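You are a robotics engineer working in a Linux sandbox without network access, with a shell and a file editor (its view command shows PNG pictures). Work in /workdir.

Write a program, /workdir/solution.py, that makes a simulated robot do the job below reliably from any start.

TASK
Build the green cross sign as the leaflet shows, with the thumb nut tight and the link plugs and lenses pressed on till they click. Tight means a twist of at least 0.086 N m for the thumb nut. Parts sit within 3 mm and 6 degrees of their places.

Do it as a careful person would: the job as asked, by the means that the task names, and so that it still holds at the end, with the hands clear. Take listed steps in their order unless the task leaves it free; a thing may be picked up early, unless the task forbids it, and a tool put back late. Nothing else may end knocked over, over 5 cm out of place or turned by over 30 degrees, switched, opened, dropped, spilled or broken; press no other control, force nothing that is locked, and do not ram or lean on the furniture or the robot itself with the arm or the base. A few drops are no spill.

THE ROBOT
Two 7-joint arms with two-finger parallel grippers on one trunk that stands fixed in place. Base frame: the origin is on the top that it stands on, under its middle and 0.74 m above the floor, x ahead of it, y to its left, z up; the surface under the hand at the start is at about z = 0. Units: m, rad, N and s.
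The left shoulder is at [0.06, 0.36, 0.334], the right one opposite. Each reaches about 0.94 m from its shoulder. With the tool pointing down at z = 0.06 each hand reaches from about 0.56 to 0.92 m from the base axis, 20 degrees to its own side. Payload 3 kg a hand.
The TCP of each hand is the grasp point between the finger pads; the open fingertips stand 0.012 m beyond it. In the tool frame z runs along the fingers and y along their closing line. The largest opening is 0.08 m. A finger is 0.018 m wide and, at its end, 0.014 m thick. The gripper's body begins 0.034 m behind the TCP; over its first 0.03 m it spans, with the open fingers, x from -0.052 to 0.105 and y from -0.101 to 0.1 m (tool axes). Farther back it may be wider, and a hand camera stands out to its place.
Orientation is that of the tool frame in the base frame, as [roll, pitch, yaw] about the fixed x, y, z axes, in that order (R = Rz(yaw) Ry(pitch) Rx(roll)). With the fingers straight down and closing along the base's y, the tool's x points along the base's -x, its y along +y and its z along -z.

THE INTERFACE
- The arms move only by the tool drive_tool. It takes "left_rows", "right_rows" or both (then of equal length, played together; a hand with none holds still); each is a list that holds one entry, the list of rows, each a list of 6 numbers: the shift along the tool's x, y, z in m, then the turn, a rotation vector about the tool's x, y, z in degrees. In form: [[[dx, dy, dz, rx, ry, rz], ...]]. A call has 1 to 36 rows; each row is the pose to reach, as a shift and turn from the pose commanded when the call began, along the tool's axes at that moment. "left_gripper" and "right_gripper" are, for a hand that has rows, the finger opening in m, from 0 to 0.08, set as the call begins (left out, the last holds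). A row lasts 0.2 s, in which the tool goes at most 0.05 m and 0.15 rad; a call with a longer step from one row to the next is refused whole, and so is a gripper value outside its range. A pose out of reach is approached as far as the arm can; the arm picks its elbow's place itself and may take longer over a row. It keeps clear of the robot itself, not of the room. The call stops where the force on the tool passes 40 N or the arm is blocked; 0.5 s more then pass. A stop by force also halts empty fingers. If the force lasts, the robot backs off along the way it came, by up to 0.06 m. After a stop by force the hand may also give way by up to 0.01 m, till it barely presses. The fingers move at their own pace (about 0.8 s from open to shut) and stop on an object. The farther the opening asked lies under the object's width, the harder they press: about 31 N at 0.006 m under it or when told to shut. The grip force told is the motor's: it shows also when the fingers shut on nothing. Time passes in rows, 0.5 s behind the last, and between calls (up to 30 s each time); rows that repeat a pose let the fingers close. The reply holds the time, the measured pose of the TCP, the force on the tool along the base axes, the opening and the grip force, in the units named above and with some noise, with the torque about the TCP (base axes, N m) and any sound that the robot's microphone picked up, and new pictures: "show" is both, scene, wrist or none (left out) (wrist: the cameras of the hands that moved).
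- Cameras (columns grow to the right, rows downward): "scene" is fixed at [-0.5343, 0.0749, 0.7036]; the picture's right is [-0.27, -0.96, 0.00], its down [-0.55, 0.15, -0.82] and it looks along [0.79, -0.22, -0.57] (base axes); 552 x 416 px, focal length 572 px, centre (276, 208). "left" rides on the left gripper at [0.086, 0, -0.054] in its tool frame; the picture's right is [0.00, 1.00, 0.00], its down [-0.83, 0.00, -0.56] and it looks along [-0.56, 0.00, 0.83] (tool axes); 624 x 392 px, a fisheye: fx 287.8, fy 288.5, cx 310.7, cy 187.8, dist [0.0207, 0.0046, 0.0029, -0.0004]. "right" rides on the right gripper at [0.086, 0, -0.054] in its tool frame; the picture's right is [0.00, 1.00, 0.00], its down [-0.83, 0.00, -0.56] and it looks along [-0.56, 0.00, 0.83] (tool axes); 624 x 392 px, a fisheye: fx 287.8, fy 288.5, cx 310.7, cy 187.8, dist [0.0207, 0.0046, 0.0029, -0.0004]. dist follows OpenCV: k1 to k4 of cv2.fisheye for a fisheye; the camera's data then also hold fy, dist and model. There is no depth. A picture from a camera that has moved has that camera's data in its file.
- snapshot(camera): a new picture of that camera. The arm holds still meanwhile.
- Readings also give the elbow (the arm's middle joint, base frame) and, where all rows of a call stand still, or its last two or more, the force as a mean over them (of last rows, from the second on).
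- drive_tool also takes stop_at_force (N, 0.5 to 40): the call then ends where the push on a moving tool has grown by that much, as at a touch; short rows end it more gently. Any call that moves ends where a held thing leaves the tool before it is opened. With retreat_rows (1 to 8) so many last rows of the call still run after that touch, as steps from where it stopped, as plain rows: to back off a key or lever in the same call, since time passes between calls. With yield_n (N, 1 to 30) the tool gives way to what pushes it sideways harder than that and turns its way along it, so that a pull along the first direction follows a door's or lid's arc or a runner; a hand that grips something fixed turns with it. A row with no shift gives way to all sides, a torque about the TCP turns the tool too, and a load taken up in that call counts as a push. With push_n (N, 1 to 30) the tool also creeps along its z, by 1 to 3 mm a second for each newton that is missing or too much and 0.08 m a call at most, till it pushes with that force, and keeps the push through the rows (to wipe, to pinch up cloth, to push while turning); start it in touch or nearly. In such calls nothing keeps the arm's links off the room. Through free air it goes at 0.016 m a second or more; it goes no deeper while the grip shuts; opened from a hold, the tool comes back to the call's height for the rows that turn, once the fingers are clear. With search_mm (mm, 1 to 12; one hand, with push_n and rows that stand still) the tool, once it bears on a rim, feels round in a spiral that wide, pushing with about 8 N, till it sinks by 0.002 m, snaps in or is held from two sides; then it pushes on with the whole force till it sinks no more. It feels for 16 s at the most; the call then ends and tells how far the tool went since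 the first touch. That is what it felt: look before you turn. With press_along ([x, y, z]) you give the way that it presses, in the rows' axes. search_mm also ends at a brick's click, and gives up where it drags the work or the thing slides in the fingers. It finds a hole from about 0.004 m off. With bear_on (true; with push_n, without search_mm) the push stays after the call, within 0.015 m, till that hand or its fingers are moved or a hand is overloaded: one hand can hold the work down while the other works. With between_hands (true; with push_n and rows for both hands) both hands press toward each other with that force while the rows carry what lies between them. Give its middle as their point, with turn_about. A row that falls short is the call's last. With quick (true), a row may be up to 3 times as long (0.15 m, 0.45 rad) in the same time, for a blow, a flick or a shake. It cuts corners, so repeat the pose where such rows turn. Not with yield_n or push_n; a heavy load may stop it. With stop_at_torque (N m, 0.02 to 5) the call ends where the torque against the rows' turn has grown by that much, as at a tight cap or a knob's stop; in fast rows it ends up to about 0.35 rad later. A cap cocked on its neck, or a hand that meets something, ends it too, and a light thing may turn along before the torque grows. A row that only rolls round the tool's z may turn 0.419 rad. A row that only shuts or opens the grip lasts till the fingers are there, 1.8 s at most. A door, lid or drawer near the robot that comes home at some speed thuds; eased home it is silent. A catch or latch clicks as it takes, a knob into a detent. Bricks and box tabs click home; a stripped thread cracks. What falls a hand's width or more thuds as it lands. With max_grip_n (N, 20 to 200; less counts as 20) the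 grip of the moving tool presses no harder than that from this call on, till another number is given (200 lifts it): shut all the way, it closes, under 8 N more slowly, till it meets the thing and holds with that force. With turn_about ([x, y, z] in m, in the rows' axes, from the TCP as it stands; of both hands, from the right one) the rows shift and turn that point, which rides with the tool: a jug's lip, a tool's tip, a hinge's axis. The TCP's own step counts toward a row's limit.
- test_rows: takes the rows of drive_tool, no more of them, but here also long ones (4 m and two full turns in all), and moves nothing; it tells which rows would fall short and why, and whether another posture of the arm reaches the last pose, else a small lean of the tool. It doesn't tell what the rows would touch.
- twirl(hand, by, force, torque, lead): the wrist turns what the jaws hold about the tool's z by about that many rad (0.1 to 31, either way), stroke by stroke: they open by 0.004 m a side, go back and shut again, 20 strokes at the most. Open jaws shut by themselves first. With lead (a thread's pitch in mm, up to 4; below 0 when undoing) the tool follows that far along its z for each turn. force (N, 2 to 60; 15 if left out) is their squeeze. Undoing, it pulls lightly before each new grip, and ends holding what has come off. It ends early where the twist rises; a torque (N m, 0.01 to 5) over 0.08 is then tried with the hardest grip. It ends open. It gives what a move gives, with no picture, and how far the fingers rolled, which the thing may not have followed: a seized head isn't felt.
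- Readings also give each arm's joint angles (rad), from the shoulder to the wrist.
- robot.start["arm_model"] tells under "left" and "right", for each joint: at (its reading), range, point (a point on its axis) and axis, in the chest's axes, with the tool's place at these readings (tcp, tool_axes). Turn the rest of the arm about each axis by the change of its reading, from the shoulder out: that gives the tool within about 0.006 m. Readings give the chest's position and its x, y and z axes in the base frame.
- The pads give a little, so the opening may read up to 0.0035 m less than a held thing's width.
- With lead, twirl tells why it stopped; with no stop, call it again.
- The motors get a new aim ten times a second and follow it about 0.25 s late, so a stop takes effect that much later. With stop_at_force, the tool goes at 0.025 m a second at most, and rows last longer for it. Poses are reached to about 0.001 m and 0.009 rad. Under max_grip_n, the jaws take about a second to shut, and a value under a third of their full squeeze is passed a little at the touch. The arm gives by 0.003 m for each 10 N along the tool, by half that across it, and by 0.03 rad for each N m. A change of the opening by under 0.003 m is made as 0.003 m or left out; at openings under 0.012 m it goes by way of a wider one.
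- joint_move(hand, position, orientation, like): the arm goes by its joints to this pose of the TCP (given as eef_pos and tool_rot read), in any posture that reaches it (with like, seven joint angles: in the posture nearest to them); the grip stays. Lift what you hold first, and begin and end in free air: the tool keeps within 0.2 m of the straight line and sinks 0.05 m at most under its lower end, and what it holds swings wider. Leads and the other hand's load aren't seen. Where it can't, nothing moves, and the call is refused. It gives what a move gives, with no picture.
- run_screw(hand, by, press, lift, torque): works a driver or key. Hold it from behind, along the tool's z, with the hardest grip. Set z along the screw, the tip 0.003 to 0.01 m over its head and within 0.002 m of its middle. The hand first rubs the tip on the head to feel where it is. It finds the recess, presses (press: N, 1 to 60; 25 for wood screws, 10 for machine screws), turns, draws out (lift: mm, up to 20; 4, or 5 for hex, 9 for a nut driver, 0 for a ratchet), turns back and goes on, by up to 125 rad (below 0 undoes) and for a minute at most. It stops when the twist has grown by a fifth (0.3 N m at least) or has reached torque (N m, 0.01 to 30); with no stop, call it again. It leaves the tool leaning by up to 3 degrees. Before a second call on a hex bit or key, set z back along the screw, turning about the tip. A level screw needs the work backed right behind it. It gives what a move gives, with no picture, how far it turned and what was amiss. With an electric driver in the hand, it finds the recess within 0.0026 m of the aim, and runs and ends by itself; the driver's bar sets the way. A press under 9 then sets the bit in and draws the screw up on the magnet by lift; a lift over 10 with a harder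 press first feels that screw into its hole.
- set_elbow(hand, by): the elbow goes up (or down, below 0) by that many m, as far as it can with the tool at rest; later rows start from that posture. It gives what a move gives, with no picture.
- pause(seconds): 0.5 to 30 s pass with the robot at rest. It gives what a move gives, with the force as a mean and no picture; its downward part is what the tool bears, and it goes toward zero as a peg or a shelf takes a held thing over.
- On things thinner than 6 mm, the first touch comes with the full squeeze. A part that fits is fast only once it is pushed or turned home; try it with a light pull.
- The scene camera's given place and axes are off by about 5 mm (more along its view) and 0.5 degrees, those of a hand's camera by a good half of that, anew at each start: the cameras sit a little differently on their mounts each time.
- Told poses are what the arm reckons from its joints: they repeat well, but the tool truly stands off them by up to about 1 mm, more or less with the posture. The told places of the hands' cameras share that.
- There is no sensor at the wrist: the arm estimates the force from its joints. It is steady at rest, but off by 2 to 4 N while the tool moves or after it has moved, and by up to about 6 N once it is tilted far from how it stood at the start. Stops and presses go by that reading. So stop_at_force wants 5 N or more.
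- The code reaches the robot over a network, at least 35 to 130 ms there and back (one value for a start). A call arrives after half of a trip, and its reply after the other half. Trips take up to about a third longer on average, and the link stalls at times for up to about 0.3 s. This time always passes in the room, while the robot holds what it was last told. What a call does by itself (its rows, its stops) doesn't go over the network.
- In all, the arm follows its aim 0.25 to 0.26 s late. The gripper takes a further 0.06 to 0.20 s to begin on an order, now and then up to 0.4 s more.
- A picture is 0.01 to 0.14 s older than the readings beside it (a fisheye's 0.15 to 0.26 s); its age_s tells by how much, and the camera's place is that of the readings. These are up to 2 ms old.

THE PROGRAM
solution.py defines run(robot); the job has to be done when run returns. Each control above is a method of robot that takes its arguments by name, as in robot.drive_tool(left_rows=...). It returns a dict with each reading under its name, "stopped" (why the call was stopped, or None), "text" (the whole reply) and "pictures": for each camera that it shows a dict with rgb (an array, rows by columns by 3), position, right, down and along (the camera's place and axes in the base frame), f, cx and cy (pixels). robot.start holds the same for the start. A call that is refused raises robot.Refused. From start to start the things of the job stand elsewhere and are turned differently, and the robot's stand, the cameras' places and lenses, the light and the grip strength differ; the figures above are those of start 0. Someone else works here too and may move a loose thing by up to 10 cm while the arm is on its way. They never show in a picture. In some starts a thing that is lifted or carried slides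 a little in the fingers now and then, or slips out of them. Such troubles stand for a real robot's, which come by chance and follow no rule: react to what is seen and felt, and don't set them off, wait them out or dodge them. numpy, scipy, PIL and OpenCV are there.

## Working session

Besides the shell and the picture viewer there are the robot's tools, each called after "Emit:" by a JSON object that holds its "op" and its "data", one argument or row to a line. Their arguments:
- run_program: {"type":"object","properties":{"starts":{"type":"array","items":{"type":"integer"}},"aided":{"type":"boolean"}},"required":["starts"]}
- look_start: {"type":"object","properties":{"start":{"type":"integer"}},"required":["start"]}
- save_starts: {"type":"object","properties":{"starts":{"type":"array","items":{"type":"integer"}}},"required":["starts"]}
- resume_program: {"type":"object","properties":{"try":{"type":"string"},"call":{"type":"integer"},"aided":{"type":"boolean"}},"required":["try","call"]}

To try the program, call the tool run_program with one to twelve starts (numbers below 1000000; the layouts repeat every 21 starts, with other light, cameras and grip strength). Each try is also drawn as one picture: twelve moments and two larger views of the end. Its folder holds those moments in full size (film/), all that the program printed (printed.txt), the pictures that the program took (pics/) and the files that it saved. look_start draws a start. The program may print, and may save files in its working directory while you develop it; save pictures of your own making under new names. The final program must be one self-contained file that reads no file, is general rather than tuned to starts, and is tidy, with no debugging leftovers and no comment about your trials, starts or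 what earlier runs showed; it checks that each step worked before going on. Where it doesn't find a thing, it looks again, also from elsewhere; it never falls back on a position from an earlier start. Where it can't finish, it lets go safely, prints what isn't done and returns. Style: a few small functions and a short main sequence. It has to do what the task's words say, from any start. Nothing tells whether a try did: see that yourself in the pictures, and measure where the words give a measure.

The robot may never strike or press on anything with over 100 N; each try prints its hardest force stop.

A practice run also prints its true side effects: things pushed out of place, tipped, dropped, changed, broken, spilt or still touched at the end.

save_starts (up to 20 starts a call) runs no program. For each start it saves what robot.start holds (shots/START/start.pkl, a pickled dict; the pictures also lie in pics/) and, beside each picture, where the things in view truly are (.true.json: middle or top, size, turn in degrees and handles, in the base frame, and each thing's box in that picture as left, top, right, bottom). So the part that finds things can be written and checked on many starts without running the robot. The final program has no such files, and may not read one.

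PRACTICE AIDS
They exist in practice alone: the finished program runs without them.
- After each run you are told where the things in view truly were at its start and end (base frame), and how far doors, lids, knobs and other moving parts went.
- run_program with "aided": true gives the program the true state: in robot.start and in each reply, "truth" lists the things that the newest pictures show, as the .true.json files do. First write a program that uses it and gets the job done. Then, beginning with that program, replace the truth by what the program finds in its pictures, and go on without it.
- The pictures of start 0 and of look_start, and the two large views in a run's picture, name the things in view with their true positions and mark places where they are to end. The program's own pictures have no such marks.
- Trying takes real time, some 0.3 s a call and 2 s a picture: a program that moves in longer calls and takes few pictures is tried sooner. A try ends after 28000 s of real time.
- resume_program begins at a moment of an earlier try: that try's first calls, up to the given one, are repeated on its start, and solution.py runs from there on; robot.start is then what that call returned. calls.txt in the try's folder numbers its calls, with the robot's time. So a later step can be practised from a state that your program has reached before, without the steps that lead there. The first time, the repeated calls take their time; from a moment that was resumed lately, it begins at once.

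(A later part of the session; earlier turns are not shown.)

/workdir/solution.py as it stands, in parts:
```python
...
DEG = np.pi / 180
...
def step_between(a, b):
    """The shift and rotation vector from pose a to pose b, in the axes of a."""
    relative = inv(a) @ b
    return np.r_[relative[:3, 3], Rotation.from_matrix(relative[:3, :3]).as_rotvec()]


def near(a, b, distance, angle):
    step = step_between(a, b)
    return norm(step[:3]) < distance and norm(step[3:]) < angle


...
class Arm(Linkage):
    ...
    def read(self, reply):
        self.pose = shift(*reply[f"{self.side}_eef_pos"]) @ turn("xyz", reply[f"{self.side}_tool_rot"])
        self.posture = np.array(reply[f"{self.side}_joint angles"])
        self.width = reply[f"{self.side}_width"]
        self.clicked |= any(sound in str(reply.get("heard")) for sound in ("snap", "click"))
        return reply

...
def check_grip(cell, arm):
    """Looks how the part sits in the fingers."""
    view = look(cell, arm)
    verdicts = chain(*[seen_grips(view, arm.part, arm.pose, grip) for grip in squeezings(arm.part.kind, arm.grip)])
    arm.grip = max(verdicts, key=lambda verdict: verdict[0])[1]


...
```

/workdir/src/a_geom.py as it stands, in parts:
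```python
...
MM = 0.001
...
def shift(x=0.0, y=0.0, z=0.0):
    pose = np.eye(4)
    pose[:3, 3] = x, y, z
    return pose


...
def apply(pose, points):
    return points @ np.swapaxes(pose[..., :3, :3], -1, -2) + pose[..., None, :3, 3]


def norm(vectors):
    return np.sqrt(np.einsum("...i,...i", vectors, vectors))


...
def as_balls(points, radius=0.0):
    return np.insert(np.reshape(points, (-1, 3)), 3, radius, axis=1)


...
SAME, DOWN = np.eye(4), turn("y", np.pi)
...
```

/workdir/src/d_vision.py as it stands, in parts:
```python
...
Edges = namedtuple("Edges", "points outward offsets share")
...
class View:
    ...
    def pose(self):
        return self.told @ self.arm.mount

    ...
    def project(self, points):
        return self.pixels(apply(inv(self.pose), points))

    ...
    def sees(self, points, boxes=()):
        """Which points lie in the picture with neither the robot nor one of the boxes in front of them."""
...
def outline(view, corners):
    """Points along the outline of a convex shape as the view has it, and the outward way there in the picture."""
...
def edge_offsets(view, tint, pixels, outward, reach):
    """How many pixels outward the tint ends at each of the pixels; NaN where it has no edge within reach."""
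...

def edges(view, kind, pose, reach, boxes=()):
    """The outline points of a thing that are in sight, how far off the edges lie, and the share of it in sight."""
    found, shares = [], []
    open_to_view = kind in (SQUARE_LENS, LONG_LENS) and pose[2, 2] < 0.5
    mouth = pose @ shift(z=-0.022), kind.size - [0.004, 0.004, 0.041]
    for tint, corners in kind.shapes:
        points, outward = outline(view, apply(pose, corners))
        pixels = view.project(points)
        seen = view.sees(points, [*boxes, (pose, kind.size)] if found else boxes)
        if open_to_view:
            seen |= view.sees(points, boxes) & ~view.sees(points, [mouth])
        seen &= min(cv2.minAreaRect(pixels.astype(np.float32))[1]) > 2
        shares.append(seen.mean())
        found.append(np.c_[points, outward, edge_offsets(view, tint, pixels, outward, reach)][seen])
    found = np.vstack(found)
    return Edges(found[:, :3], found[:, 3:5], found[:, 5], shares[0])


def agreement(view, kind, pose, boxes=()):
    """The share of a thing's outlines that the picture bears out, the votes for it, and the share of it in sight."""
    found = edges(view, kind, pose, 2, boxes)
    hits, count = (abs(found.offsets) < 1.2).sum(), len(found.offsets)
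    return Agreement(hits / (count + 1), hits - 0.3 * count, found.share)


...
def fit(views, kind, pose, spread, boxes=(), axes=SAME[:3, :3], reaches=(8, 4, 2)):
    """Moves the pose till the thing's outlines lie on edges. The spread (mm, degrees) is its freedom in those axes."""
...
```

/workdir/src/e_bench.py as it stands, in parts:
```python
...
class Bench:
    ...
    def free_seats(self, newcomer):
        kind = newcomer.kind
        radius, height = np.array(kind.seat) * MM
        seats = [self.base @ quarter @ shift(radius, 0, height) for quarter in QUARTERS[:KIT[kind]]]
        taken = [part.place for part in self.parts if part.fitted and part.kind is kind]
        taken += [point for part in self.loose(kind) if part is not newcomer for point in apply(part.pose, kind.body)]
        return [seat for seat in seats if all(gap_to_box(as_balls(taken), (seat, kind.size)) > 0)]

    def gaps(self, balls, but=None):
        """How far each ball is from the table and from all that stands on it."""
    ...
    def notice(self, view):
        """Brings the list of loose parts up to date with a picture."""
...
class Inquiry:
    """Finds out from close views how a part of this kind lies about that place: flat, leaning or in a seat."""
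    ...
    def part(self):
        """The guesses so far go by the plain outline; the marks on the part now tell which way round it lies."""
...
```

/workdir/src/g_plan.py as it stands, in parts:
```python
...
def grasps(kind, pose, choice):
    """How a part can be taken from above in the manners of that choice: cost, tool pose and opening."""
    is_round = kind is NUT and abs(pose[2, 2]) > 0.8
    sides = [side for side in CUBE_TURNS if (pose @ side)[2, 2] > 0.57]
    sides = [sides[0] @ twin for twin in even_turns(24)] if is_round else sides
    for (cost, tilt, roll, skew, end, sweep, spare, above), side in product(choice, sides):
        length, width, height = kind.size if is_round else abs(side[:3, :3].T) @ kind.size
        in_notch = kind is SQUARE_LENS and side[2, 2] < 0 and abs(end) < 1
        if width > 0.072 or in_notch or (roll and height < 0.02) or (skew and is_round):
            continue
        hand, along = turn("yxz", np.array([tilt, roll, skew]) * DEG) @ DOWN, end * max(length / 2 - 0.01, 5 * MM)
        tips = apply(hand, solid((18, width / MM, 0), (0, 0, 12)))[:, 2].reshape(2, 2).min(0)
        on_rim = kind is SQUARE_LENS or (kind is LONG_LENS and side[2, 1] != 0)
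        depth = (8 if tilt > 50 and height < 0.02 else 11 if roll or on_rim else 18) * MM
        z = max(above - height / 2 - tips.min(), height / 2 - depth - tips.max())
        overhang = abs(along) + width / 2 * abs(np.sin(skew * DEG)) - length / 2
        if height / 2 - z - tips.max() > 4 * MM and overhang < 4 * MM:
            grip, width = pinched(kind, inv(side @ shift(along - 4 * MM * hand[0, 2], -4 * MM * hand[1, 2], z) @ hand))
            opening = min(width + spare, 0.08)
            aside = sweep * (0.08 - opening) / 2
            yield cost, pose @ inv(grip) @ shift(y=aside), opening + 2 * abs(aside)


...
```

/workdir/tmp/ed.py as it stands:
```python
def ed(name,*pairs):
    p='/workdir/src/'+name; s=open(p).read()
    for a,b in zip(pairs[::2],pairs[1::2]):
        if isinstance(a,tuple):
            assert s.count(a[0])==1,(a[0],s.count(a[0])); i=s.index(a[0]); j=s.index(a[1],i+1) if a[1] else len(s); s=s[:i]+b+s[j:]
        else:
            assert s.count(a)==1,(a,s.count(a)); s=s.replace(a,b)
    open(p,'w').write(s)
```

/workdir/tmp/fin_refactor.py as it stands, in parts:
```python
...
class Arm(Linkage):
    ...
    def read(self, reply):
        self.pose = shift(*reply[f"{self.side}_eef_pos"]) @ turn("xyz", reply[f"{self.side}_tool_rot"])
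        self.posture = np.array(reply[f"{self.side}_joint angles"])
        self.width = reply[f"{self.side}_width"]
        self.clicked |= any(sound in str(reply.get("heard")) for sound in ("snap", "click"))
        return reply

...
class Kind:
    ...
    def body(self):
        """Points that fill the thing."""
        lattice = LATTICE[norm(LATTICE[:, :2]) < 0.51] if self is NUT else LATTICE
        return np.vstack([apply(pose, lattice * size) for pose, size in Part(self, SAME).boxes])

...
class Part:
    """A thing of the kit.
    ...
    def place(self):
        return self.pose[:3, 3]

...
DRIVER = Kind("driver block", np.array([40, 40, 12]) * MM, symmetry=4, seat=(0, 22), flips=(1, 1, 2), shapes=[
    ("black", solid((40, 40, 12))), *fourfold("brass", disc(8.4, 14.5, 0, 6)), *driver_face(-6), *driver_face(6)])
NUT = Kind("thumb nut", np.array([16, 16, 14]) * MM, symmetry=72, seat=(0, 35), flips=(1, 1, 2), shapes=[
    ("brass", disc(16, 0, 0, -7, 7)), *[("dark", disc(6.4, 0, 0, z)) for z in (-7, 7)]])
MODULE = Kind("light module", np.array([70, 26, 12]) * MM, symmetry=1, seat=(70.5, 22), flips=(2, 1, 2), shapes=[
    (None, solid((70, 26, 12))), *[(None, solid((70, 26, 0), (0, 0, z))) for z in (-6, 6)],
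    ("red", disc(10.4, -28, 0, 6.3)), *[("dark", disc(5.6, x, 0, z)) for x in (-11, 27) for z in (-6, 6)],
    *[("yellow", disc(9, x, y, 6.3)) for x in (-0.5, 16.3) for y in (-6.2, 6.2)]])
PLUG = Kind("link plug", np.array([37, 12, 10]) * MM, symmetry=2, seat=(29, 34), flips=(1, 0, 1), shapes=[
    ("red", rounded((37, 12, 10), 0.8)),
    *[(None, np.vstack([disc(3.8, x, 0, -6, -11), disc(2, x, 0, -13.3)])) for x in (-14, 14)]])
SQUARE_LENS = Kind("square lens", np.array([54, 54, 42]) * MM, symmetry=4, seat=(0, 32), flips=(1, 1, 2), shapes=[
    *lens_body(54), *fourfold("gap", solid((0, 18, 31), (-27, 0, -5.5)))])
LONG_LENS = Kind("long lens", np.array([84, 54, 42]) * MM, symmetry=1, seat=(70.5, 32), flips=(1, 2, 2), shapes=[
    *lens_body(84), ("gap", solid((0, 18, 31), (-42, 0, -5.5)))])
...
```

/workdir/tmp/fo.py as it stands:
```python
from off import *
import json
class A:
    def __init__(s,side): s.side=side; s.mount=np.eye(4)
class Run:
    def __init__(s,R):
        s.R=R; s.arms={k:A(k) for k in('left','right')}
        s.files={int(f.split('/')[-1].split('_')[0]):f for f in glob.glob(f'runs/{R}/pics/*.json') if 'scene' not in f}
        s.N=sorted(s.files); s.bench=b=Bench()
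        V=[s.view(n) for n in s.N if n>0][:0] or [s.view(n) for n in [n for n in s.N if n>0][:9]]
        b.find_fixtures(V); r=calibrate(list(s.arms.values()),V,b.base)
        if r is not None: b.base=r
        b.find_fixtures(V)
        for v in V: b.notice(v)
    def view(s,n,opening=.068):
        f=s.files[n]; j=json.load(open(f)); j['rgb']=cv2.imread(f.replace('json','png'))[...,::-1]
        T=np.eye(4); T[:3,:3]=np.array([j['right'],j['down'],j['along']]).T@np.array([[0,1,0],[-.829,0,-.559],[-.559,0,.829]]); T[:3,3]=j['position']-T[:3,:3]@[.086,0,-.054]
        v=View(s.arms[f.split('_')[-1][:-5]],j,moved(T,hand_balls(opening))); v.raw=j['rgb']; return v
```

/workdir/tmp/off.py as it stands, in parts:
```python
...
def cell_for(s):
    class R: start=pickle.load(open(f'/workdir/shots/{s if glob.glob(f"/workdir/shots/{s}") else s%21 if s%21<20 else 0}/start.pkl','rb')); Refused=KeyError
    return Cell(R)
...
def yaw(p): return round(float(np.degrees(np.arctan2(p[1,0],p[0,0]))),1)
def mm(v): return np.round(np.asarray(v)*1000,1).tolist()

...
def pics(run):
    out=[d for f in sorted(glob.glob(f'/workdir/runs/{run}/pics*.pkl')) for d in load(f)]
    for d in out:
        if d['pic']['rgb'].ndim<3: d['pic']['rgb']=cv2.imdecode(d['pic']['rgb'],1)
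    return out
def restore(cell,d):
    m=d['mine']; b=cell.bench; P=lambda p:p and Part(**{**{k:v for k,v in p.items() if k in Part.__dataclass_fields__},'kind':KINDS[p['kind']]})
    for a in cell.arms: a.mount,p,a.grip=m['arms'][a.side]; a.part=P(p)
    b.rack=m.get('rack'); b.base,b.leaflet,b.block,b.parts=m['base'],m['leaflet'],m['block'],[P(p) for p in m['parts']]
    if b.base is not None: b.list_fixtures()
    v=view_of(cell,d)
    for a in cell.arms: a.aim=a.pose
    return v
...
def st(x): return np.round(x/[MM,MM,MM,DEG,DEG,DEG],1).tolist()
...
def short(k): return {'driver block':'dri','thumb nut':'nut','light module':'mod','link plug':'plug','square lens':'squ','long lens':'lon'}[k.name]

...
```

View /workdir/tmp/c.png

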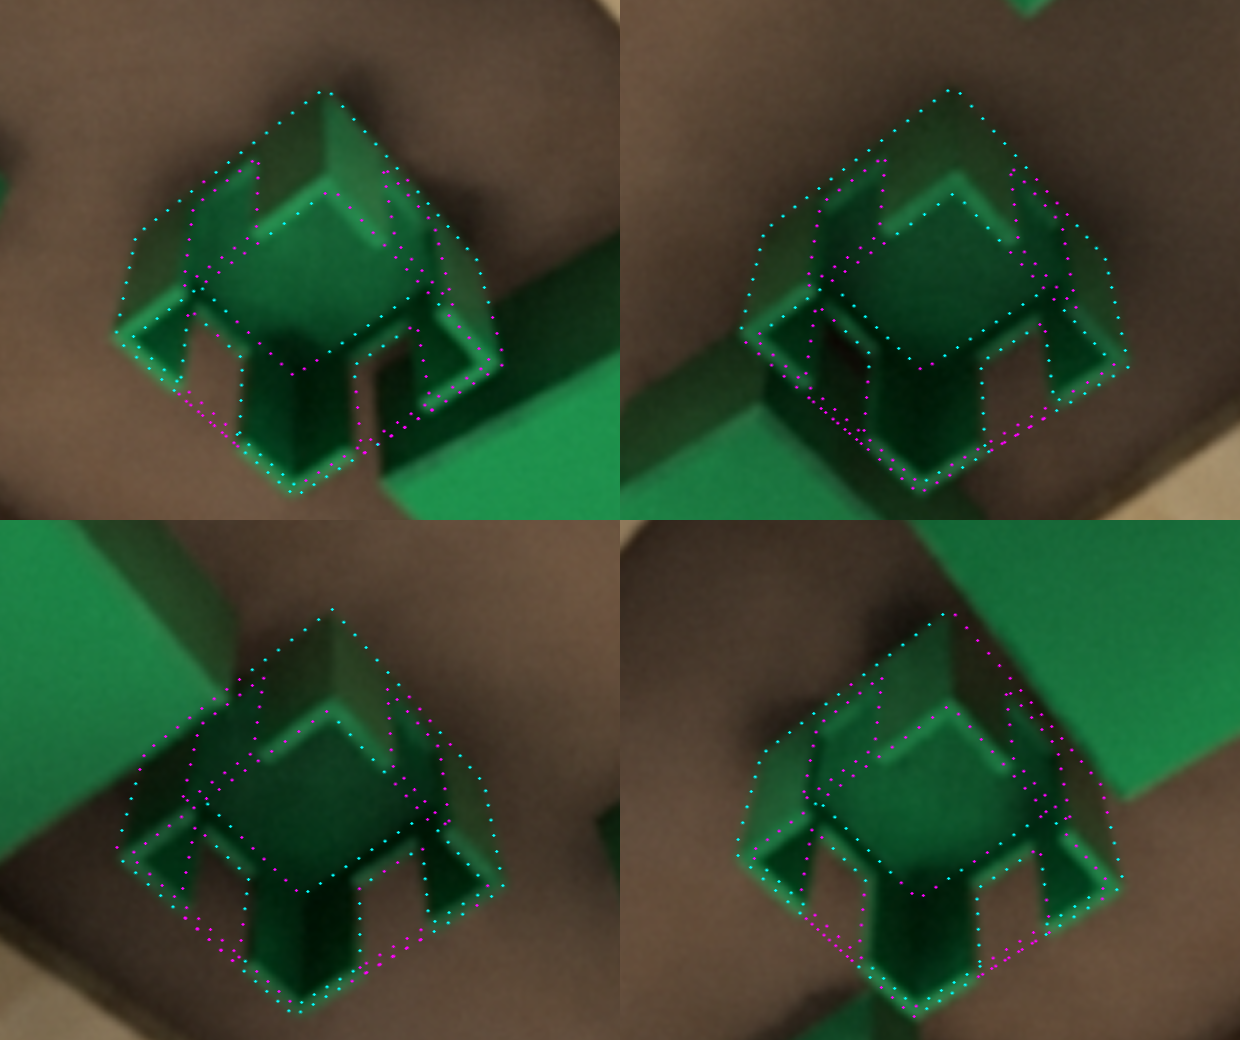

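```bash
cd /workdir && cat > tmp/d169.py <<'E'
from fo import *
r=Run('048_start169'); b=r.bench
b.parts=[p for p in b.parts if p.kind is LONG_LENS]
for k in DRIVER,NUT,MODULE,PLUG:
    for s in b.free_seats(Part(k,SAME)): b.parts.append(Part(k,s,fitted=True))
def show(tag): print(tag,' | '.join(f'{short(p.kind)} {mm(p.place)} {yaw(p.pose)} z{p.pose[2,2]:.0f} m{p.match:.2f} f{p.seen_from:.2f}' for p in b.parts if not p.fitted and norm(p.place[:2]-[.47,-.35])<.08))
def inq(N):
    V=[r.view(n) for n in N]
    q=Inquiry(b,V,SQUARE_LENS,np.array([.463,-.377,.021])); p=q.part()
    print('  inquiry',mm(p.place),p.pose[:3,2].round(2),yaw(p.pose),round(p.match,2),round(p.lead),'gap',mm(b.gaps(as_balls(apply(p.pose,p.kind.body[::7]))).min()),[np.round(agreement(v,p.kind,p.pose,q.boxes),2).tolist() for v in V])
show('start'); inq([651,655,658,662])
for n in 679,684,687,693,697,703: b.notice(r.view(n)); show(n)
b.parts=[p for p in b.parts if p.kind is not SQUARE_LENS]; inq([709,712,715,719])
for n in 723,729: b.notice(r.view(n)); show(n)
b.parts=[p for p in b.parts if p.kind is not SQUARE_LENS]; inq([735,738,741,745])
E
OMP_NUM_THREADS=1 python3 tmp/d169.py; grep -h ">> found square\|>> found long" runs/04[0-6]*/log.txt runs/03*/log.txt 2>/dev/null | awk '{print}' | cut -c1-120 | tail -70; grep -n "note(" src/h_skills.py | cut -c1-170
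```

```text
start lon [485.6, -317.8, 21.0] -68.5 z1 m0.68 f0.48
  inquiry [463.6, -375.6, 21.0] [ 0. -0. -1.] 39.0 0.21 19 gap -8.8 [[0.38, 16.2, 0.89], [0.36, 13.9, 1.0], [0.4, 22.4, 0.8], [0.45, 31.0, 0.77]]
679 lon [496.2, -310.8, 21.0] -54.2 z1 m0.68 f0.48
684 lon [496.2, -310.8, 21.0] -54.2 z1 m0.68 f0.48
687 lon [496.2, -310.8, 21.0] -54.2 z1 m0.68 f0.48
693 lon [492.6, -312.4, 21.0] -54.4 z1 m0.61 f0.43
697 lon [492.6, -312.4, 21.0] -54.4 z1 m0.61 f0.43 | squ [463.7, -375.2, 21.0] -139.9 z1 m0.53 f0.50
703 lon [495.7, -311.1, 21.0] -53.8 z1 m0.60 f0.31 | squ [463.4, -375.9, 21.0] -140.1 z1 m0.54 f0.22
  inquiry [463.4, -375.6, 20.1] [-0.   -0.02 -1.  ] -50.1 0.4 50 gap -1.7 [[0.43, 31.8, 1.0], [0.43, 30.5, 1.0], [0.43, 30.0, 0.88], [0.37, 15.8, 1.0]]
723 lon [496.1, -310.9, 21.0] -54.0 z1 m0.75 f0.32 | squ [462.7, -377.9, 21.0] -138.7 z1 m0.51 f0.36
729 lon [495.6, -311.2, 21.0] -54.0 z1 m0.60 f0.19 | squ [462.4, -376.5, 21.0] -140.6 z1 m0.46 f0.22
  inquiry [463.3, -375.8, 21.0] [ 0. -0. -1.] 39.7 0.39 60 gap 0.0 [[0.4, 23.8, 1.0], [0.4, 23.8, 1.0], [0.41, 24.7, 0.89], [0.39, 21.8, 1.0]]
>> found square lens [0.2116, 0.1064, 0.0316] [0.0123, 0.0162, -0.9998] 0.4488 70.6571 True
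>> found long lens [0.515, -0.2443, 0.027] [0.0, -1.0, 0.0] 0.7107 7.82 True
>> found long lens [0.5927, -0.2799, 0.0197] [-0.0067, -0.0118, 0.9999] 0.8269 8.849 True
>> found long lens [0.1664, -0.0309, 0.0401] [0.9999, 0.0066, 0.0081] 0.8634 32.913 True
>> found long lens [0.5051, -0.3384, 0.021] [0.0, 0.0, 1.0] 0.8156 7.245 True
>> found long lens [0.471, -0.3771, 0.021] [-0.0, 0.0, 1.0] 0.8238 10.005 True
>> found long lens [0.784, -0.1912, 0.021] [0.0, 0.0, -1.0] 0.5038 20.7 True
>> found long lens [0.5006, -0.2909, 0.021] [-0.0, -0.0, 1.0] 0.8575 22.195 True
>> found long lens [0.2196, -0.0134, 0.021] [0.0, 0.0, 1.0] 0.9047 13.8 True
>> found long lens [0.222, -0.0238, 0.021] [0.0, 0.0, 1.0] 0.8931 10.35 True
>> found long lens [0.5088, -0.326, 0.0196] [0.0006, -0.007, 1.0] 0.7998 10.7362 True
>> found long lens [0.7077, -0.2557, 0.021] [-0.0, 0.0, 1.0] 0.809 13.8 True
>> found long lens [0.4813, -0.3154, 0.021] [-0.0, -0.0, 1.0] 0.7629 17.25 True
>> found long lens [0.5472, -0.3594, 0.021] [0.0, -0.0, 1.0] 0.8415 17.2499 True
>> found long lens [0.6561, -0.2714, 0.021] [-0.0, 0.0, 1.0] 0.7672 9.66 True
>> found long lens [0.4662, -0.3234, 0.027] [0.0, 1.0, 0.0] 0.7244 2.99 True
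>> found long lens [0.4816, -0.1592, 0.039] [-0.0, 1.0, -0.0] 0.5297 6.9 True
>> found long lens [0.5189, -0.2237, 0.028] [0.007, -0.3729, -0.9279] 0.6489 16.947 True
>> found square lens [0.4425, -0.2312, 0.0425] [0.4543, 0.0455, 0.8897] 0.5355 79.6457 True
>> found square lens [0.3412, -0.6087, 0.021] [-0.0, -0.0, -1.0] 0.4631 87.7739 True
>> found long lens [0.491, -0.2943, 0.021] [-0.0, 0.0, 1.0] 0.7401 12.65 True
>> found long lens [0.206, -0.0212, 0.021] [-0.0, 0.0, 1.0] 0.785 14.95 True
>> found long lens [0.2335, -0.3925, 0.021] [0.0, 0.0, 1.0] 0.7665 0.92 True
>> found square lens [0.3941, -0.1594, 0.033] [-0.0, -0.0, 1.0] 0.7391 196.5719 True
>> found long lens [0.2606, -0.0712, 0.021] [-0.0, -0.0, 1.0] 0.6218 3.105 True
>> found long lens [0.4749, -0.4462, 0.02] [0.0104, -0.0027, -0.9999] 0.6624 33.8713 True
>> found long lens [0.5583, -0.2617, 0.021] [0.0, 0.0, 1.0] 0.6044 13.8 True
>> found long lens [0.6364, -0.2928, 0.021] [-0.0, -0.0, 1.0] 0.7963 18.4 True
>> found long lens [0.556, -0.2745, 0.027] [-0.0, 1.0, -0.0] 0.5897 6.44 True
>> found long lens [0.5267, -0.367, 0.021] [0.0, 0.0, 1.0] 0.9063 8.05 True
>> found long lens [0.3947, -0.4169, 0.0255] [-0.0077, -0.9999, 0.0124] 0.8674 8.1049 True
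>> found long lens [0.4349, -0.5051, 0.021] [-0.0, -0.0, -1.0] 0.6873 18.86 True
>> found long lens [0.4241, -0.4359, 0.02] [0.01, 0.0061, -0.9999] 0.7138 23.4216 True
>> found long lens [0.4604, -0.3933, 0.021] [0.0, -0.0, -1.0] 0.6469 20.815 True
>> found long lens [0.4576, -0.4339, 0.042] [1.0, -0.0, 0.0] 0.8433 61.41 True
>> found long lens [0.2772, -0.2142, 0.0452] [-0.0492, 0.521, 0.8521] 0.5996 7.7154 True
>> found long lens [0.4101, -0.2259, 0.0396] [-0.0545, 0.0076, 0.9985] 0.6595 7.8656 True
>> found long lens [0.5644, -0.3084, 0.042] [1.0, 0.0, 0.0] 0.7162 46.5831 True
>> found long lens [0.6486, -0.2363, 0.027] [0.0, 1.0, 0.0] 0.7688 4.14 True
>> found long lens [0.4417, -0.2756, 0.0375] [-0.3617, -0.1199, 0.9246] 0.8497 12.8175 True
>> found square lens [0.4445, -0.3755, 0.021] [0.0, 0.0, 1.0] 0.6686 196.1976 True
>> found long lens [0.4682, -0.4121, 0.027] [-0.0, -1.0, 0.0] 0.7376 9.545 True
>> found long lens [0.2561, -0.4299, 0.042] [1.0, -0.0, -0.0] 0.8418 6.555 True
>> found long lens [0.0621, 0.0862, 0.0202] [0.0152, 0.0225, -0.9996] 0.6589 3.7081 True
>> found long lens [0.3854, -0.397, 0.027] [0.0, -1.0, -0.0] 0.8131 11.27 True
>> found long lens [0.1845, -0.1131, 0.0472] [-0.9615, -0.2749, 0.0004] 0.6661 3.4638 True
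>> found square lens [0.2623, 0.0677, 0.027] [0.0, -1.0, 0.0] 0.6498 63.135 True
>> found square lens [0.208, 0.1968, 0.021] [-0.0, -0.0, -1.0] 0.5014 90.7595 True
>> found square lens [0.1779, 0.2055, 0.027] [-0.0, -1.0, -0.0] 0.6278 104.919 True
>> found square lens [0.1792, 0.1798, 0.027] [0.0, -1.0, 0.0] 0.557 131.1567 True
>> found square lens [0.1835, -0.0569, 0.021] [-0.0, -0.0, 1.0] 0.6498 189.98 True
>> found square lens [0.2392, -0.1338, 0.0347] [0.1205, 0.0008, -0.9927] 0.4271 64.6322 True
>> found square lens [0.3064, -0.0011, 0.027] [1.0, 0.0, 0.0] 0.5055 71.6567 True
>> found square lens [0.1597, 0.0382, 0.039] [1.0, -0.0, 0.0] 0.4615 64.1859 True
>> found square lens [0.2114, 0.042, 0.0256] [-0.2588, -0.0182, -0.9658] 0.4414 59.036 True
>> found square lens [0.2534, 0.0454, 0.021] [0.0, 0.0, -1.0] 0.4858 96.1418 True
>> found square lens [0.2284, 0.0039, 0.0202] [-0.0038, -0.0012, 1.0] 0.6289 159.1823 True
>> found long lens [0.4083, -0.1221, 0.0382] [0.0025, 0.0028, 1.0] 0.6603 11.73 True
>> found long lens [0.3049, -0.2245, 0.0403] [-0.0503, 0.0003, 0.9987] 0.6673 12.8872 True
>> found square lens [0.4254, -0.3852, 0.033] [0.0, 0.0, -1.0] 0.4212 69.6184 True
>> found square lens [0.4254, -0.3855, 0.033] [0.0, -0.0, -1.0] 0.4252 62.139 True
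>> found square lens [0.6302, -0.5131, 0.021] [0.0, -0.0, 1.0] 0.5792 103.615 True
>> found square lens [0.4744, -0.4041, 0.0295] [-0.0051, -0.3284, 0.9445] 0.68 117.3235 True
>> found long lens [0.4267, -0.4758, 0.021] [-0.0, 0.0, 1.0] 0.804 17.25 True
>> found long lens [0.5515, -0.2411, 0.021] [-0.0, 0.0, 1.0] 0.8978 16.445 True
>> found long lens [0.6104, -0.2527, 0.021] [-0.0, 0.0, 1.0] 0.9238 12.65 True
>> found long lens [0.5178, -0.2781, 0.021] [-0.0, -0.0, -1.0] 0.584 36.57 True
>> found long lens [0.4639, -0.4046, 0.021] [0.0, 0.0, 1.0] 0.9301 13.8 True
>> found long lens [0.0951, -0.0633, 0.021] [-0.0, 0.0, 1.0] 0.903 3.45 True
>> found long lens [0.0942, -0.0627, 0.021] [0.0, -0.0, 1.0] 0.8835 7.245 True
79:        note("found", kind.name, best.place, best.pose[2, :3], best.match, best.lead, best.tumbled)
105:            note("seen", part.kind.name, step_between(expected, seen.pose), seen.match, seen.lead)
148:    note(before := arm.grip, quiet=True)
150:    note("grip", arm.part.kind.name, step_between(SAME, arm.grip @ inv(before)), (agreement(view, arm.part.kind, arm.pose @ arm.grip)[0], 0))
159:    note("seated", step_between(seat, Part(kind, poses[best]).turned_like(seat)), (match[best], np.ptp(sorted(votes)[-2:])))
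243:        note("laid", norm((arm.pose - way.path[-1])[:3, 3]), part.kind.flips_left(place))
269:            note("passed", step_between(giver.pose @ giver.grip, part.pose))
287:        note("turned", turns, travel)
308:            note("pressed", outward, arm.clicked)
320:    note("short", short)
323:        note("searched", step_between(way.path[-1], arm.pose))
329:    note("home", step_between(place, arm.pose @ arm.grip))
434:            note("SETBACK", setback)
```

View /workdir/runs/048_start186/film.png

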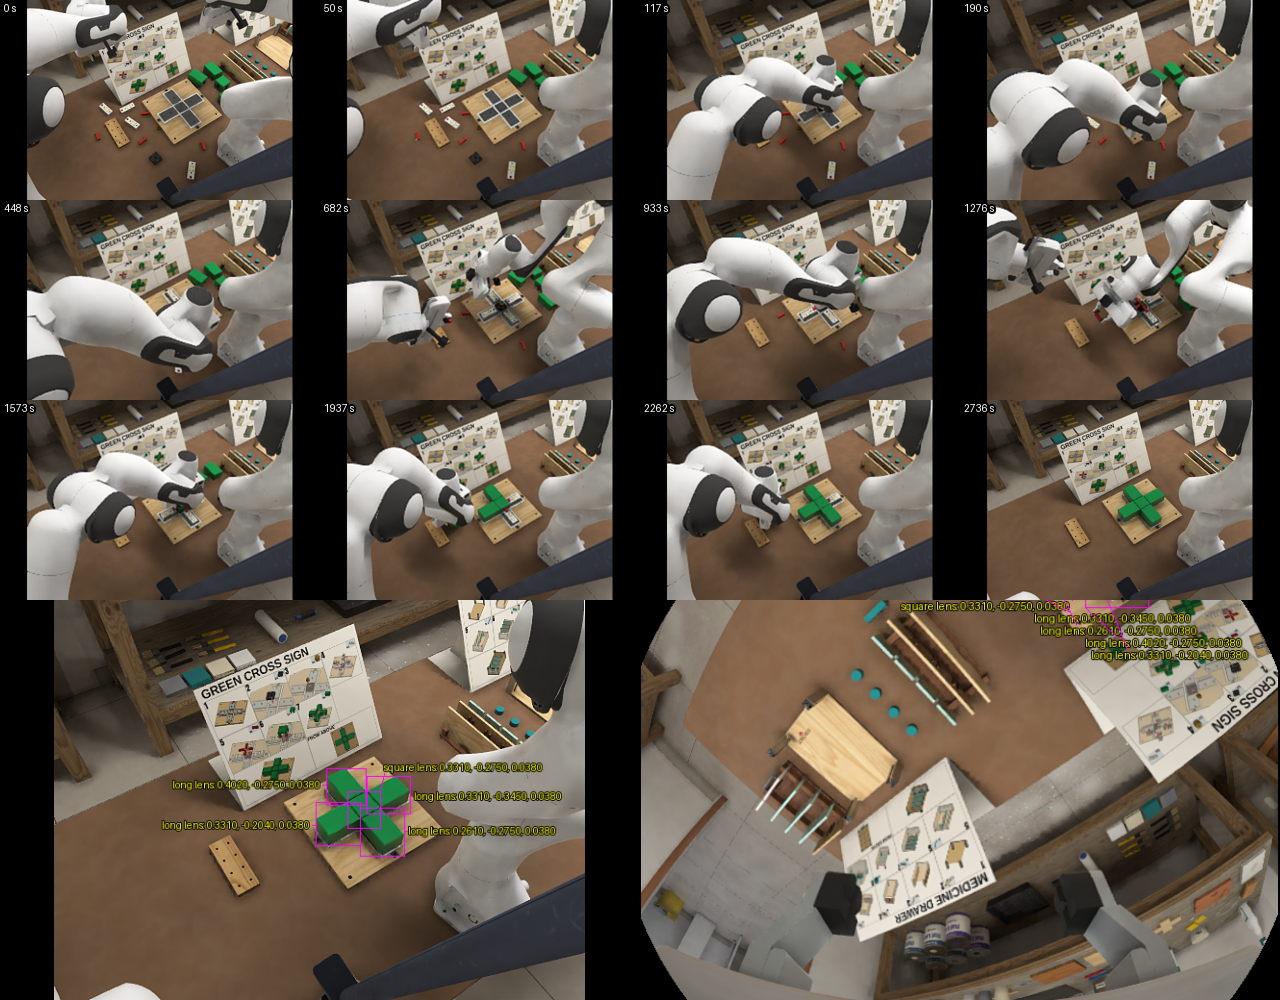

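```bash
cd /workdir && grep -l ">> found square" runs/0[2-4]*/log.txt | cut -d/ -f2 | tr '\n' ' '; cat > tmp/sq.py <<'E'
from fo import *
import fo,off
old=edges
def make(A,B):
    def new(view, kind, pose, reach, boxes=()):
        found, shares = [], []
        open_to_view = kind in (SQUARE_LENS, LONG_LENS) and pose[2, 2] < 0.5
        mouth = pose @ shift(z=-0.022), kind.size - [0.004, 0.004, 0.041]
        for tint, corners in kind.shapes:
            points, outward = outline(view, apply(pose, corners))
            pixels = view.project(points)
            seen = view.sees(points, [*boxes, (pose, kind.size)] if found else boxes)
            if open_to_view:
                seen |= view.sees(points, boxes) & ~view.sees(points, [mouth])
            seen &= min(cv2.minAreaRect(pixels.astype(np.float32))[1]) > 2
            shares.append(seen.mean())
            if open_to_view and kind is SQUARE_LENS:
                own=apply(inv(pose),points)
                if A: seen&=(abs(own[:,:2]).min(1)>8*MM)|(own[:,2]>0)
                if B and tint=='gap': tint=None
            found.append(np.c_[points, outward, edge_offsets(view, tint, pixels, outward, reach)][seen])
        found = np.vstack(found)
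        return Edges(found[:, :3], found[:, 3:5], found[:, 5], shares[0])
    return new
def trial(tag,b,V,place,truth=''):
    s=f'{tag} {truth}'
    for name,f in ('old',old),('A',make(1,0)),('AB',make(1,1)):
        off.edges=f; p=Inquiry(b,V,SQUARE_LENS,place).part()
        s+=f' | {name} {np.round(p.place*1000).astype(int).tolist()} z{p.pose[2,2]:.1f} m{p.match:.2f} l{p.lead:.0f}'
    off.edges=old; print(s,flush=True)
if sys.argv[1]=='169':
    r=Run('048_start169'); b=r.bench; b.parts=[p for p in b.parts if p.kind is LONG_LENS]
    for n in 679,697,703,723: b.notice(r.view(n))
    b.parts=[p for p in b.parts if p.kind is LONG_LENS]
    for N in [651,655,658,662],[709,712,715,719]: trial('169',b,[r.view(n) for n in N],np.array([.463,-.377,.021]))
    V=[r.view(n) for n in (665,668,671,675)]
    trial('169 false, lenses known',b,V,np.array([.526,-.315,.021]))
    b.parts=[p for p in b.parts if norm(p.place[:2]-[.496,-.311])>.02]
    trial('169 false, on unknown long lens',b,V,np.array([.51,-.33,.021]))
    trial('169 false, nothing',b,[r.view(n) for n in (635,639,644)],np.array([.39,-.35,.021]))
else:
    run=sys.argv[1]; D=pics(run); cell=cell_for(int(run.split('start')[1]))
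    G=[list(g) for k,g in itertools.groupby(D,lambda d:'circle' in d['tag']) if k]; c=0
    for g in G:
        m=g[-1]['mine']
        if sum(p['fitted'] for p in m['parts'])!=10 or c>2: continue
        g=g[-4:]; V=[restore(cell,d) for d in g]; b=cell.bench; b.parts=[p for p in b.parts if p.kind is not SQUARE_LENS]
        T=[t for d in g for t in d['truth'] or [] if t['name']=='square lens']
        place=np.array(T[0]['centre']) if T else np.r_[np.mean([d['state'][d['cam']+'_eef_pos'][:2] for d in g],0),.021]
        trial(f'{run} {g[0]["n"]}',b,V,place,f"true {mm(place)} t{T[0]['tilt']}" if T else 'no truth'); c+=1
E
nproc; (echo 169; grep -l ">> found square" runs/0[3-4]*/log.txt | cut -d/ -f2) | OMP_NUM_THREADS=1 timeout 560 xargs -P 4 -n 1 python3 tmp/sq.py 2>&1 | cut -c1-240
```

```text
027_start15 027_start16 027_start40 031_start54 031_start55 031_start60 036_start77 036_start80 036_start81 040_start114 042_start118 2
031_start55 759 true [342.0, -608.0, 21.0] t180 | old [341, -608, 21] z-1.0 m0.49 l87 | A [341, -608, 21] z-1.0 m0.55 l132 | AB [341, -608, 21] z-1.0 m0.69 l251
031_start60 797 true [395.0, -159.0, 33.0] t0 | old [394, -159, 33] z1.0 m0.74 l194 | A [394, -159, 33] z1.0 m0.74 l189 | AB [394, -159, 33] z1.0 m0.74 l169
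031_start54 584 true [443.0, -231.0, 43.0] t26 | old [442, -231, 42] z0.9 m0.54 l79 | A [442, -231, 42] z0.9 m0.54 l79 | AB [442, -231, 42] z0.9 m0.54 l66
036_start77 1059 true [445.0, -376.0, 21.0] t0 | old [445, -376, 21] z1.0 m0.67 l199 | A [445, -376, 21] z1.0 m0.67 l183 | AB [445, -376, 21] z1.0 m0.67 l148
036_start80 848 true [263.0, 67.0, 27.0] t90 | old [262, 68, 27] z0.0 m0.62 l94 | A [262, 68, 27] z0.0 m0.69 l103 | AB [262, 68, 27] z0.0 m0.85 l132
036_start81 1066 true [425.0, -386.0, 33.0] t180 | old [425, -385, 33] z-1.0 m0.43 l64 | A [425, -385, 33] z-1.0 m0.49 l103 | AB [425, -385, 33] z-1.0 m0.63 l214
036_start80 901 no truth | old [208, 197, 21] z-1.0 m0.50 l94 | A [208, 197, 21] z-1.0 m0.61 l136 | AB [208, 197, 21] z-1.0 m0.70 l210
040_start114 714 true [218.0, -94.0, 29.0] t13 | old [219, -94, 27] z1.0 m0.75 l172 | A [219, -94, 27] z1.0 m0.75 l162 | AB [219, -94, 27] z1.0 m0.75 l140
036_start80 931 true [177.0, 204.0, 27.0] t90 | old [178, 205, 27] z-0.0 m0.63 l114 | A [178, 205, 27] z-0.0 m0.72 l136 | AB [178, 205, 27] z-0.0 m0.87 l160
036_start81 1106 true [425.0, -386.0, 33.0] t180 | old [426, -386, 33] z-1.0 m0.40 l12 | A [426, -385, 33] z-1.0 m0.46 l55 | AB [425, -386, 33] z-1.0 m0.55 l121
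042_start118 608 true [213.0, 106.0, 33.0] t180 | old [212, 106, 32] z-1.0 m0.45 l65 | A [212, 106, 32] z-1.0 m0.54 l109 | AB [212, 106, 33] z-1.0 m0.63 l231
036_start81 1156 true [630.0, -514.0, 21.0] t0 | old [630, -513, 21] z1.0 m0.58 l104 | A [630, -513, 21] z1.0 m0.58 l101 | AB [630, -513, 21] z1.0 m0.58 l90
169  | old [464, -376, 21] z-1.0 m0.37 l40 | A [464, -376, 21] z-1.0 m0.46 l102 | AB [463, -376, 21] z-1.0 m0.59 l222
169  | old [463, -376, 20] z-1.0 m0.40 l48 | A [463, -376, 21] z-1.0 m0.46 l98 | AB [463, -376, 21] z-1.0 m0.59 l204
169 false, lenses known  | old [505, -323, 21] z1.0 m0.00 l4 | A [505, -323, 21] z1.0 m0.00 l1 | AB [505, -323, 18] z-1.0 m0.00 l2
169 false, on unknown long lens  | old [505, -323, 21] z1.0 m0.34 l21 | A [505, -323, 21] z1.0 m0.34 l21 | AB [505, -323, 21] z1.0 m0.34 l21
169 false, nothing  | old [432, -347, 19] z0.8 m0.00 l-36 | A [432, -347, 19] z0.8 m0.00 l-36 | AB [432, -347, 19] z0.8 m0.00 l-36
```

```bash
cd /workdir/tmp && python3 - <<'E'
from ed import ed
ed('d_vision.py',
'''def edges(view, kind, pose, reach, boxes=()):''',
'''def in_notch(points):
    """Which points of a square lens's outlines, in its own frame, lie across the open end of a notch."""
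    return (abs(points[:, :2]).min(1) <= 8 * MM) & (points[:, 2] <= 0)


def edges(view, kind, pose, reach, boxes=()):''',
'''        shares.append(seen.mean())
''',
'''        shares.append(seen.mean())
        if open_to_view and kind is SQUARE_LENS:
            seen &= ~in_notch(apply(inv(pose), points))
            tint = None if tint == "gap" else tint
''')
ed('g_plan.py','in_notch = kind is','at_notch = kind is','or in_notch or','or at_notch or')
E
cd /workdir; sed -n 1621,1669p solution.py; cat > tmp/sq2.py <<'E'
from off import *
import off,re
new=edges
ns=dict(vars(off)); s=open('/workdir/tmp/src_bak_045/d_vision.py').read(); exec(s[s.index('def edges('):s.index('def agreement(')],ns); old=ns['edges']
for run in sys.argv[1:]:
    D=pics(run); cell=cell_for(int(run.split('start')[1]))
    for d in D:
        H=[(s,v) for s,v in d['mine']['arms'].items() if v[1] and v[1]['kind']=='square lens']
        if not H: continue
        v=restore(cell,d); g=[a for a in cell.arms if a.part][0]; P=g.pose@g.grip; R=[]
        for f in old,new:
            off.edges=f
            if v.arm is g:
                off.look=lambda c,a:v; keep=g.grip,g.part
                try: check_grip(cell,g); R.append(g.pose@g.grip)
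                except Setback as e: R.append(None)
                g.grip,g.part=keep
            else: R.append(fit([v],SQUARE_LENS,P,(0.4,)*6))
        if any(r is None for r in R): print(run,d['n'],[r is None for r in R]); continue
        if P[2,2]<.5 or not near(*R,.1*MM,.1*DEG):
            T=[t for t in d['truth'] or [] if t['name']=='square lens']
            print(run,d['n'],'own' if v.arm is g else 'taker',f'z{P[2,2]:.1f}',st(step_between(*R)),[round(norm(r[:3,3]-T[0]['centre'])*1e3,1) for r in R] if T else '',flush=True)
E
(grep -l ">> found square" runs/0[3-4]*/log.txt | cut -d/ -f2; ls -d runs/044_* runs/046_* | cut -d/ -f2) | OMP_NUM_THREADS=1 timeout 560 xargs -P 2 -n 3 python3 tmp/sq2.py 2>&1 | cut -c1-200 | tail -40
```

```text
def square_on(kind, grip):
    return kind is NUT or abs(grip[1, :3]).max() > 0.995


def squeezings(kind, grip):
    """The grip as it was, and as it is if the pads have since squared the part halfway or fully."""
    if square_on(kind, grip) and abs(grip[1, 3]) <= MM:
        return [grip]
    squaring = step_between(inv(squared(grip, (0, 1, 0))), inv(grip)) * [0, 0, 0, 1, 1, 1]
    halfway, fully = to_pose(squaring / 2) @ grip, to_pose(squaring) @ grip
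    return [grip, halfway, shift(y=-fully[1, 3]) @ fully]


def seen_grips(view, part, tool, grip):
    """Grips into which the part may have slid from this one, each with the votes that the picture gives it."""
    kind, square = part.kind, square_on(part.kind, grip)
    spread = (0.6, 0.3, 0.8, 0.1, 2, 0.1) if square else (2, 1, 2, 4, 4, 6)
    ends = [(SAME, 0)]
    if kind is LONG_LENS and grip[2, 2] < -0.9:
        ends.insert(0, (turn("z", np.pi), min(part.lead, 15) + 5))
    for aside, pitch, sag in product((0, -6, 6), (0, -12, 12), (0, 4, 8, -4)):
        start = shift((aside - sag * tool[2, 0]) * MM, 0, -sag * tool[2, 2] * MM) @ turn("y", pitch * DEG) @ grip
        for end, handicap in ends:
            pose = fit([view], kind, tool @ start @ end, spread, axes=tool[:3, :3], reaches=(16, 8, 4, 2))
            verdict, before, seen = agreement(view, kind, pose), tool @ grip @ end, inv(tool) @ pose
            slid, tipped = (pose - before)[:3, 3] / [MM, MM, 3 * MM], step_between(before, pose)[3:] / (2 * DEG)
            seen[1, 3] = (grip if square else pinched(kind, seen)[0])[1, 3]
            yield verdict.votes - handicap - norm(np.r_[slid, tipped]) * (1 + 0.025 * abs(verdict.votes)), seen
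        if verdict.match > 0.5 and near(seen, grip, 1.5 * MM, 3 * DEG):
            break


def check_grip(cell, arm):
    """Looks how the part sits in the fingers."""
    view = look(cell, arm)
    verdicts = chain(*[seen_grips(view, arm.part, arm.pose, grip) for grip in squeezings(arm.part.kind, arm.grip)])
    arm.grip = max(verdicts, key=lambda verdict: verdict[0])[1]


def sits_right(cell, arm, part, seat):
    """Whether a new picture shows the part in its seat, and the right way round."""
    view, kind, boxes = look(cell, arm), part.kind, cell.bench.boxes(part)
    poses = [fit([view], kind, seat @ way, (1, 1, 0.3, 0.3, 0.3, 2), boxes, reaches=(4, 2)) for way in kind.ways_to_lie]
    match, votes, _ = np.transpose([agreement(view, kind, pose, boxes) for pose in poses])
    best = votes.argmax()
    return match[best] > 0.35 and near(Part(kind, poses[best]).turned_like(seat), seat, 3 * MM, 5 * DEG)


# ---------------------------------------------------------------- handling
031_start55 780 own z-1.0 [0.1, 0.0, -0.0, -0.0, 0.0, -0.0] [np.float64(0.9), np.float64(0.9)]
031_start55 784 own z-1.0 [0.0, 0.0, 0.0, 0.0, -0.0, 0.0] [np.float64(1.3), np.float64(1.3)]
031_start55 789 own z0.0 [-0.4, -0.0, -0.1, -0.0, -0.1, -0.0] [np.float64(1.1), np.float64(1.0)]
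031_start55 806 own z0.0 [0.0, 0.0, -0.0, -0.0, 0.0, 0.0] [np.float64(1.1), np.float64(1.1)]
031_start55 810 own z0.0 [0.0, -0.0, -0.1, 0.0, 0.5, -0.0] [np.float64(1.2), np.float64(1.2)]
036_start80 874 own z-0.0 [-0.0, -0.2, -0.4, 0.1, 0.0, -0.0] [np.float64(1.1), np.float64(1.0)]
036_start80 878 own z-0.0 [-0.0, -0.3, -0.5, 0.1, 0.0, -0.0] [np.float64(1.6), np.float64(1.1)]
036_start80 919 own z-1.0 [0.2, -0.0, 0.0, 0.0, 0.1, -0.0] [np.float64(0.7), np.float64(0.6)]
036_start80 923 own z-1.0 [0.1, -0.0, 0.0, -0.0, 0.1, 0.0] [np.float64(1.2), np.float64(1.2)]
036_start80 949 own z-0.0 [0.0, 0.0, 0.0, -0.1, 0.0, 0.0] [np.float64(0.5), np.float64(0.6)]
036_start80 953 own z-0.0 [-0.0, 0.7, -0.5, -2.2, -0.0, -0.1] [np.float64(0.8), np.float64(1.3)]
036_start80 987 own z-0.0 [0.0, -0.0, 0.0, 0.2, 0.0, -0.0] [np.float64(0.3), np.float64(0.4)]
036_start80 991 own z-0.0 [-0.0, 0.4, -0.3, -1.1, -0.0, -0.0] [np.float64(0.7), np.float64(1.0)]
042_start118 635 own z-1.0 [0.0, -0.0, -0.0, 0.0, -0.3, -0.0] [np.float64(0.9), np.float64(0.9)]
036_start80 1065 own z-1.0 [-0.1, -0.0, 0.0, -0.0, 0.1, -0.0] [np.float64(1.0), np.float64(1.1)]
042_start118 640 own z-0.0 [0.1, 0.0, 0.1, 0.0, 0.2, 0.0] [np.float64(1.0), np.float64(1.1)]
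042_start118 662 own z-0.0 [-0.0, 0.0, 0.0, 0.0, 0.0, -0.0] [np.float64(0.8), np.float64(0.8)]
036_start80 1069 own z-1.0 [0.1, 0.0, 0.0, -0.0, -0.0, 0.0] [np.float64(0.7), np.float64(0.7)]
036_start80 1104 own z0.0 [0.6, 0.0, 0.4, -0.0, 2.2, 0.0] [np.float64(2.2), np.float64(1.5)]
036_start80 1108 own z0.0 [-0.3, -0.0, -0.4, 0.0, -0.9, -0.0] [np.float64(1.0), np.float64(1.3)]
036_start80 1162 own z0.0 [0.3, 0.3, -0.0, -0.0, 0.0, -0.0] [np.float64(1.5), np.float64(1.3)]
036_start80 1166 own z0.0 [-0.0, -0.0, 0.0, -0.0, -0.0, 0.0] [np.float64(1.7), np.float64(1.7)]
036_start80 1206 own z-1.0 [-0.2, 0.0, -0.1, -0.0, -0.1, 0.0] [np.float64(1.5), np.float64(1.6)]
036_start80 1210 own z-1.0 [-0.2, 0.0, 0.1, 0.0, 0.3, -0.0] [np.float64(1.2), np.float64(1.4)]
036_start80 1257 own z-1.0 [-0.0, -0.0, -0.0, 0.0, 0.0, 0.0] [np.float64(1.1), np.float64(1.1)]
036_start80 1261 own z-1.0 [-0.8, -0.0, 0.2, -0.1, -0.5, 0.0] [np.float64(0.6), np.float64(1.2)]
036_start80 1266 own z-0.0 [-0.0, -0.0, 0.0, 0.0, 0.1, 0.0] [np.float64(0.3), np.float64(0.3)]
036_start80 1285 own z0.0 [-0.0, -0.0, 0.0, 0.0, 0.0, -0.0] [np.float64(0.8), np.float64(0.8)]
036_start80 1289 own z0.0 [-0.0, -0.0, 0.0, 0.0, 0.0, 0.0] [np.float64(1.5), np.float64(1.5)]
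036_start81 1131 own z-1.0 [-0.0, 0.1, 0.0, -0.0, 0.0, 0.0] [np.float64(0.8), np.float64(0.8)]
036_start81 1135 own z-1.0 [-0.0, 0.0, 0.0, -0.0, 0.0, -0.0] [np.float64(0.4), np.float64(0.4)]
```

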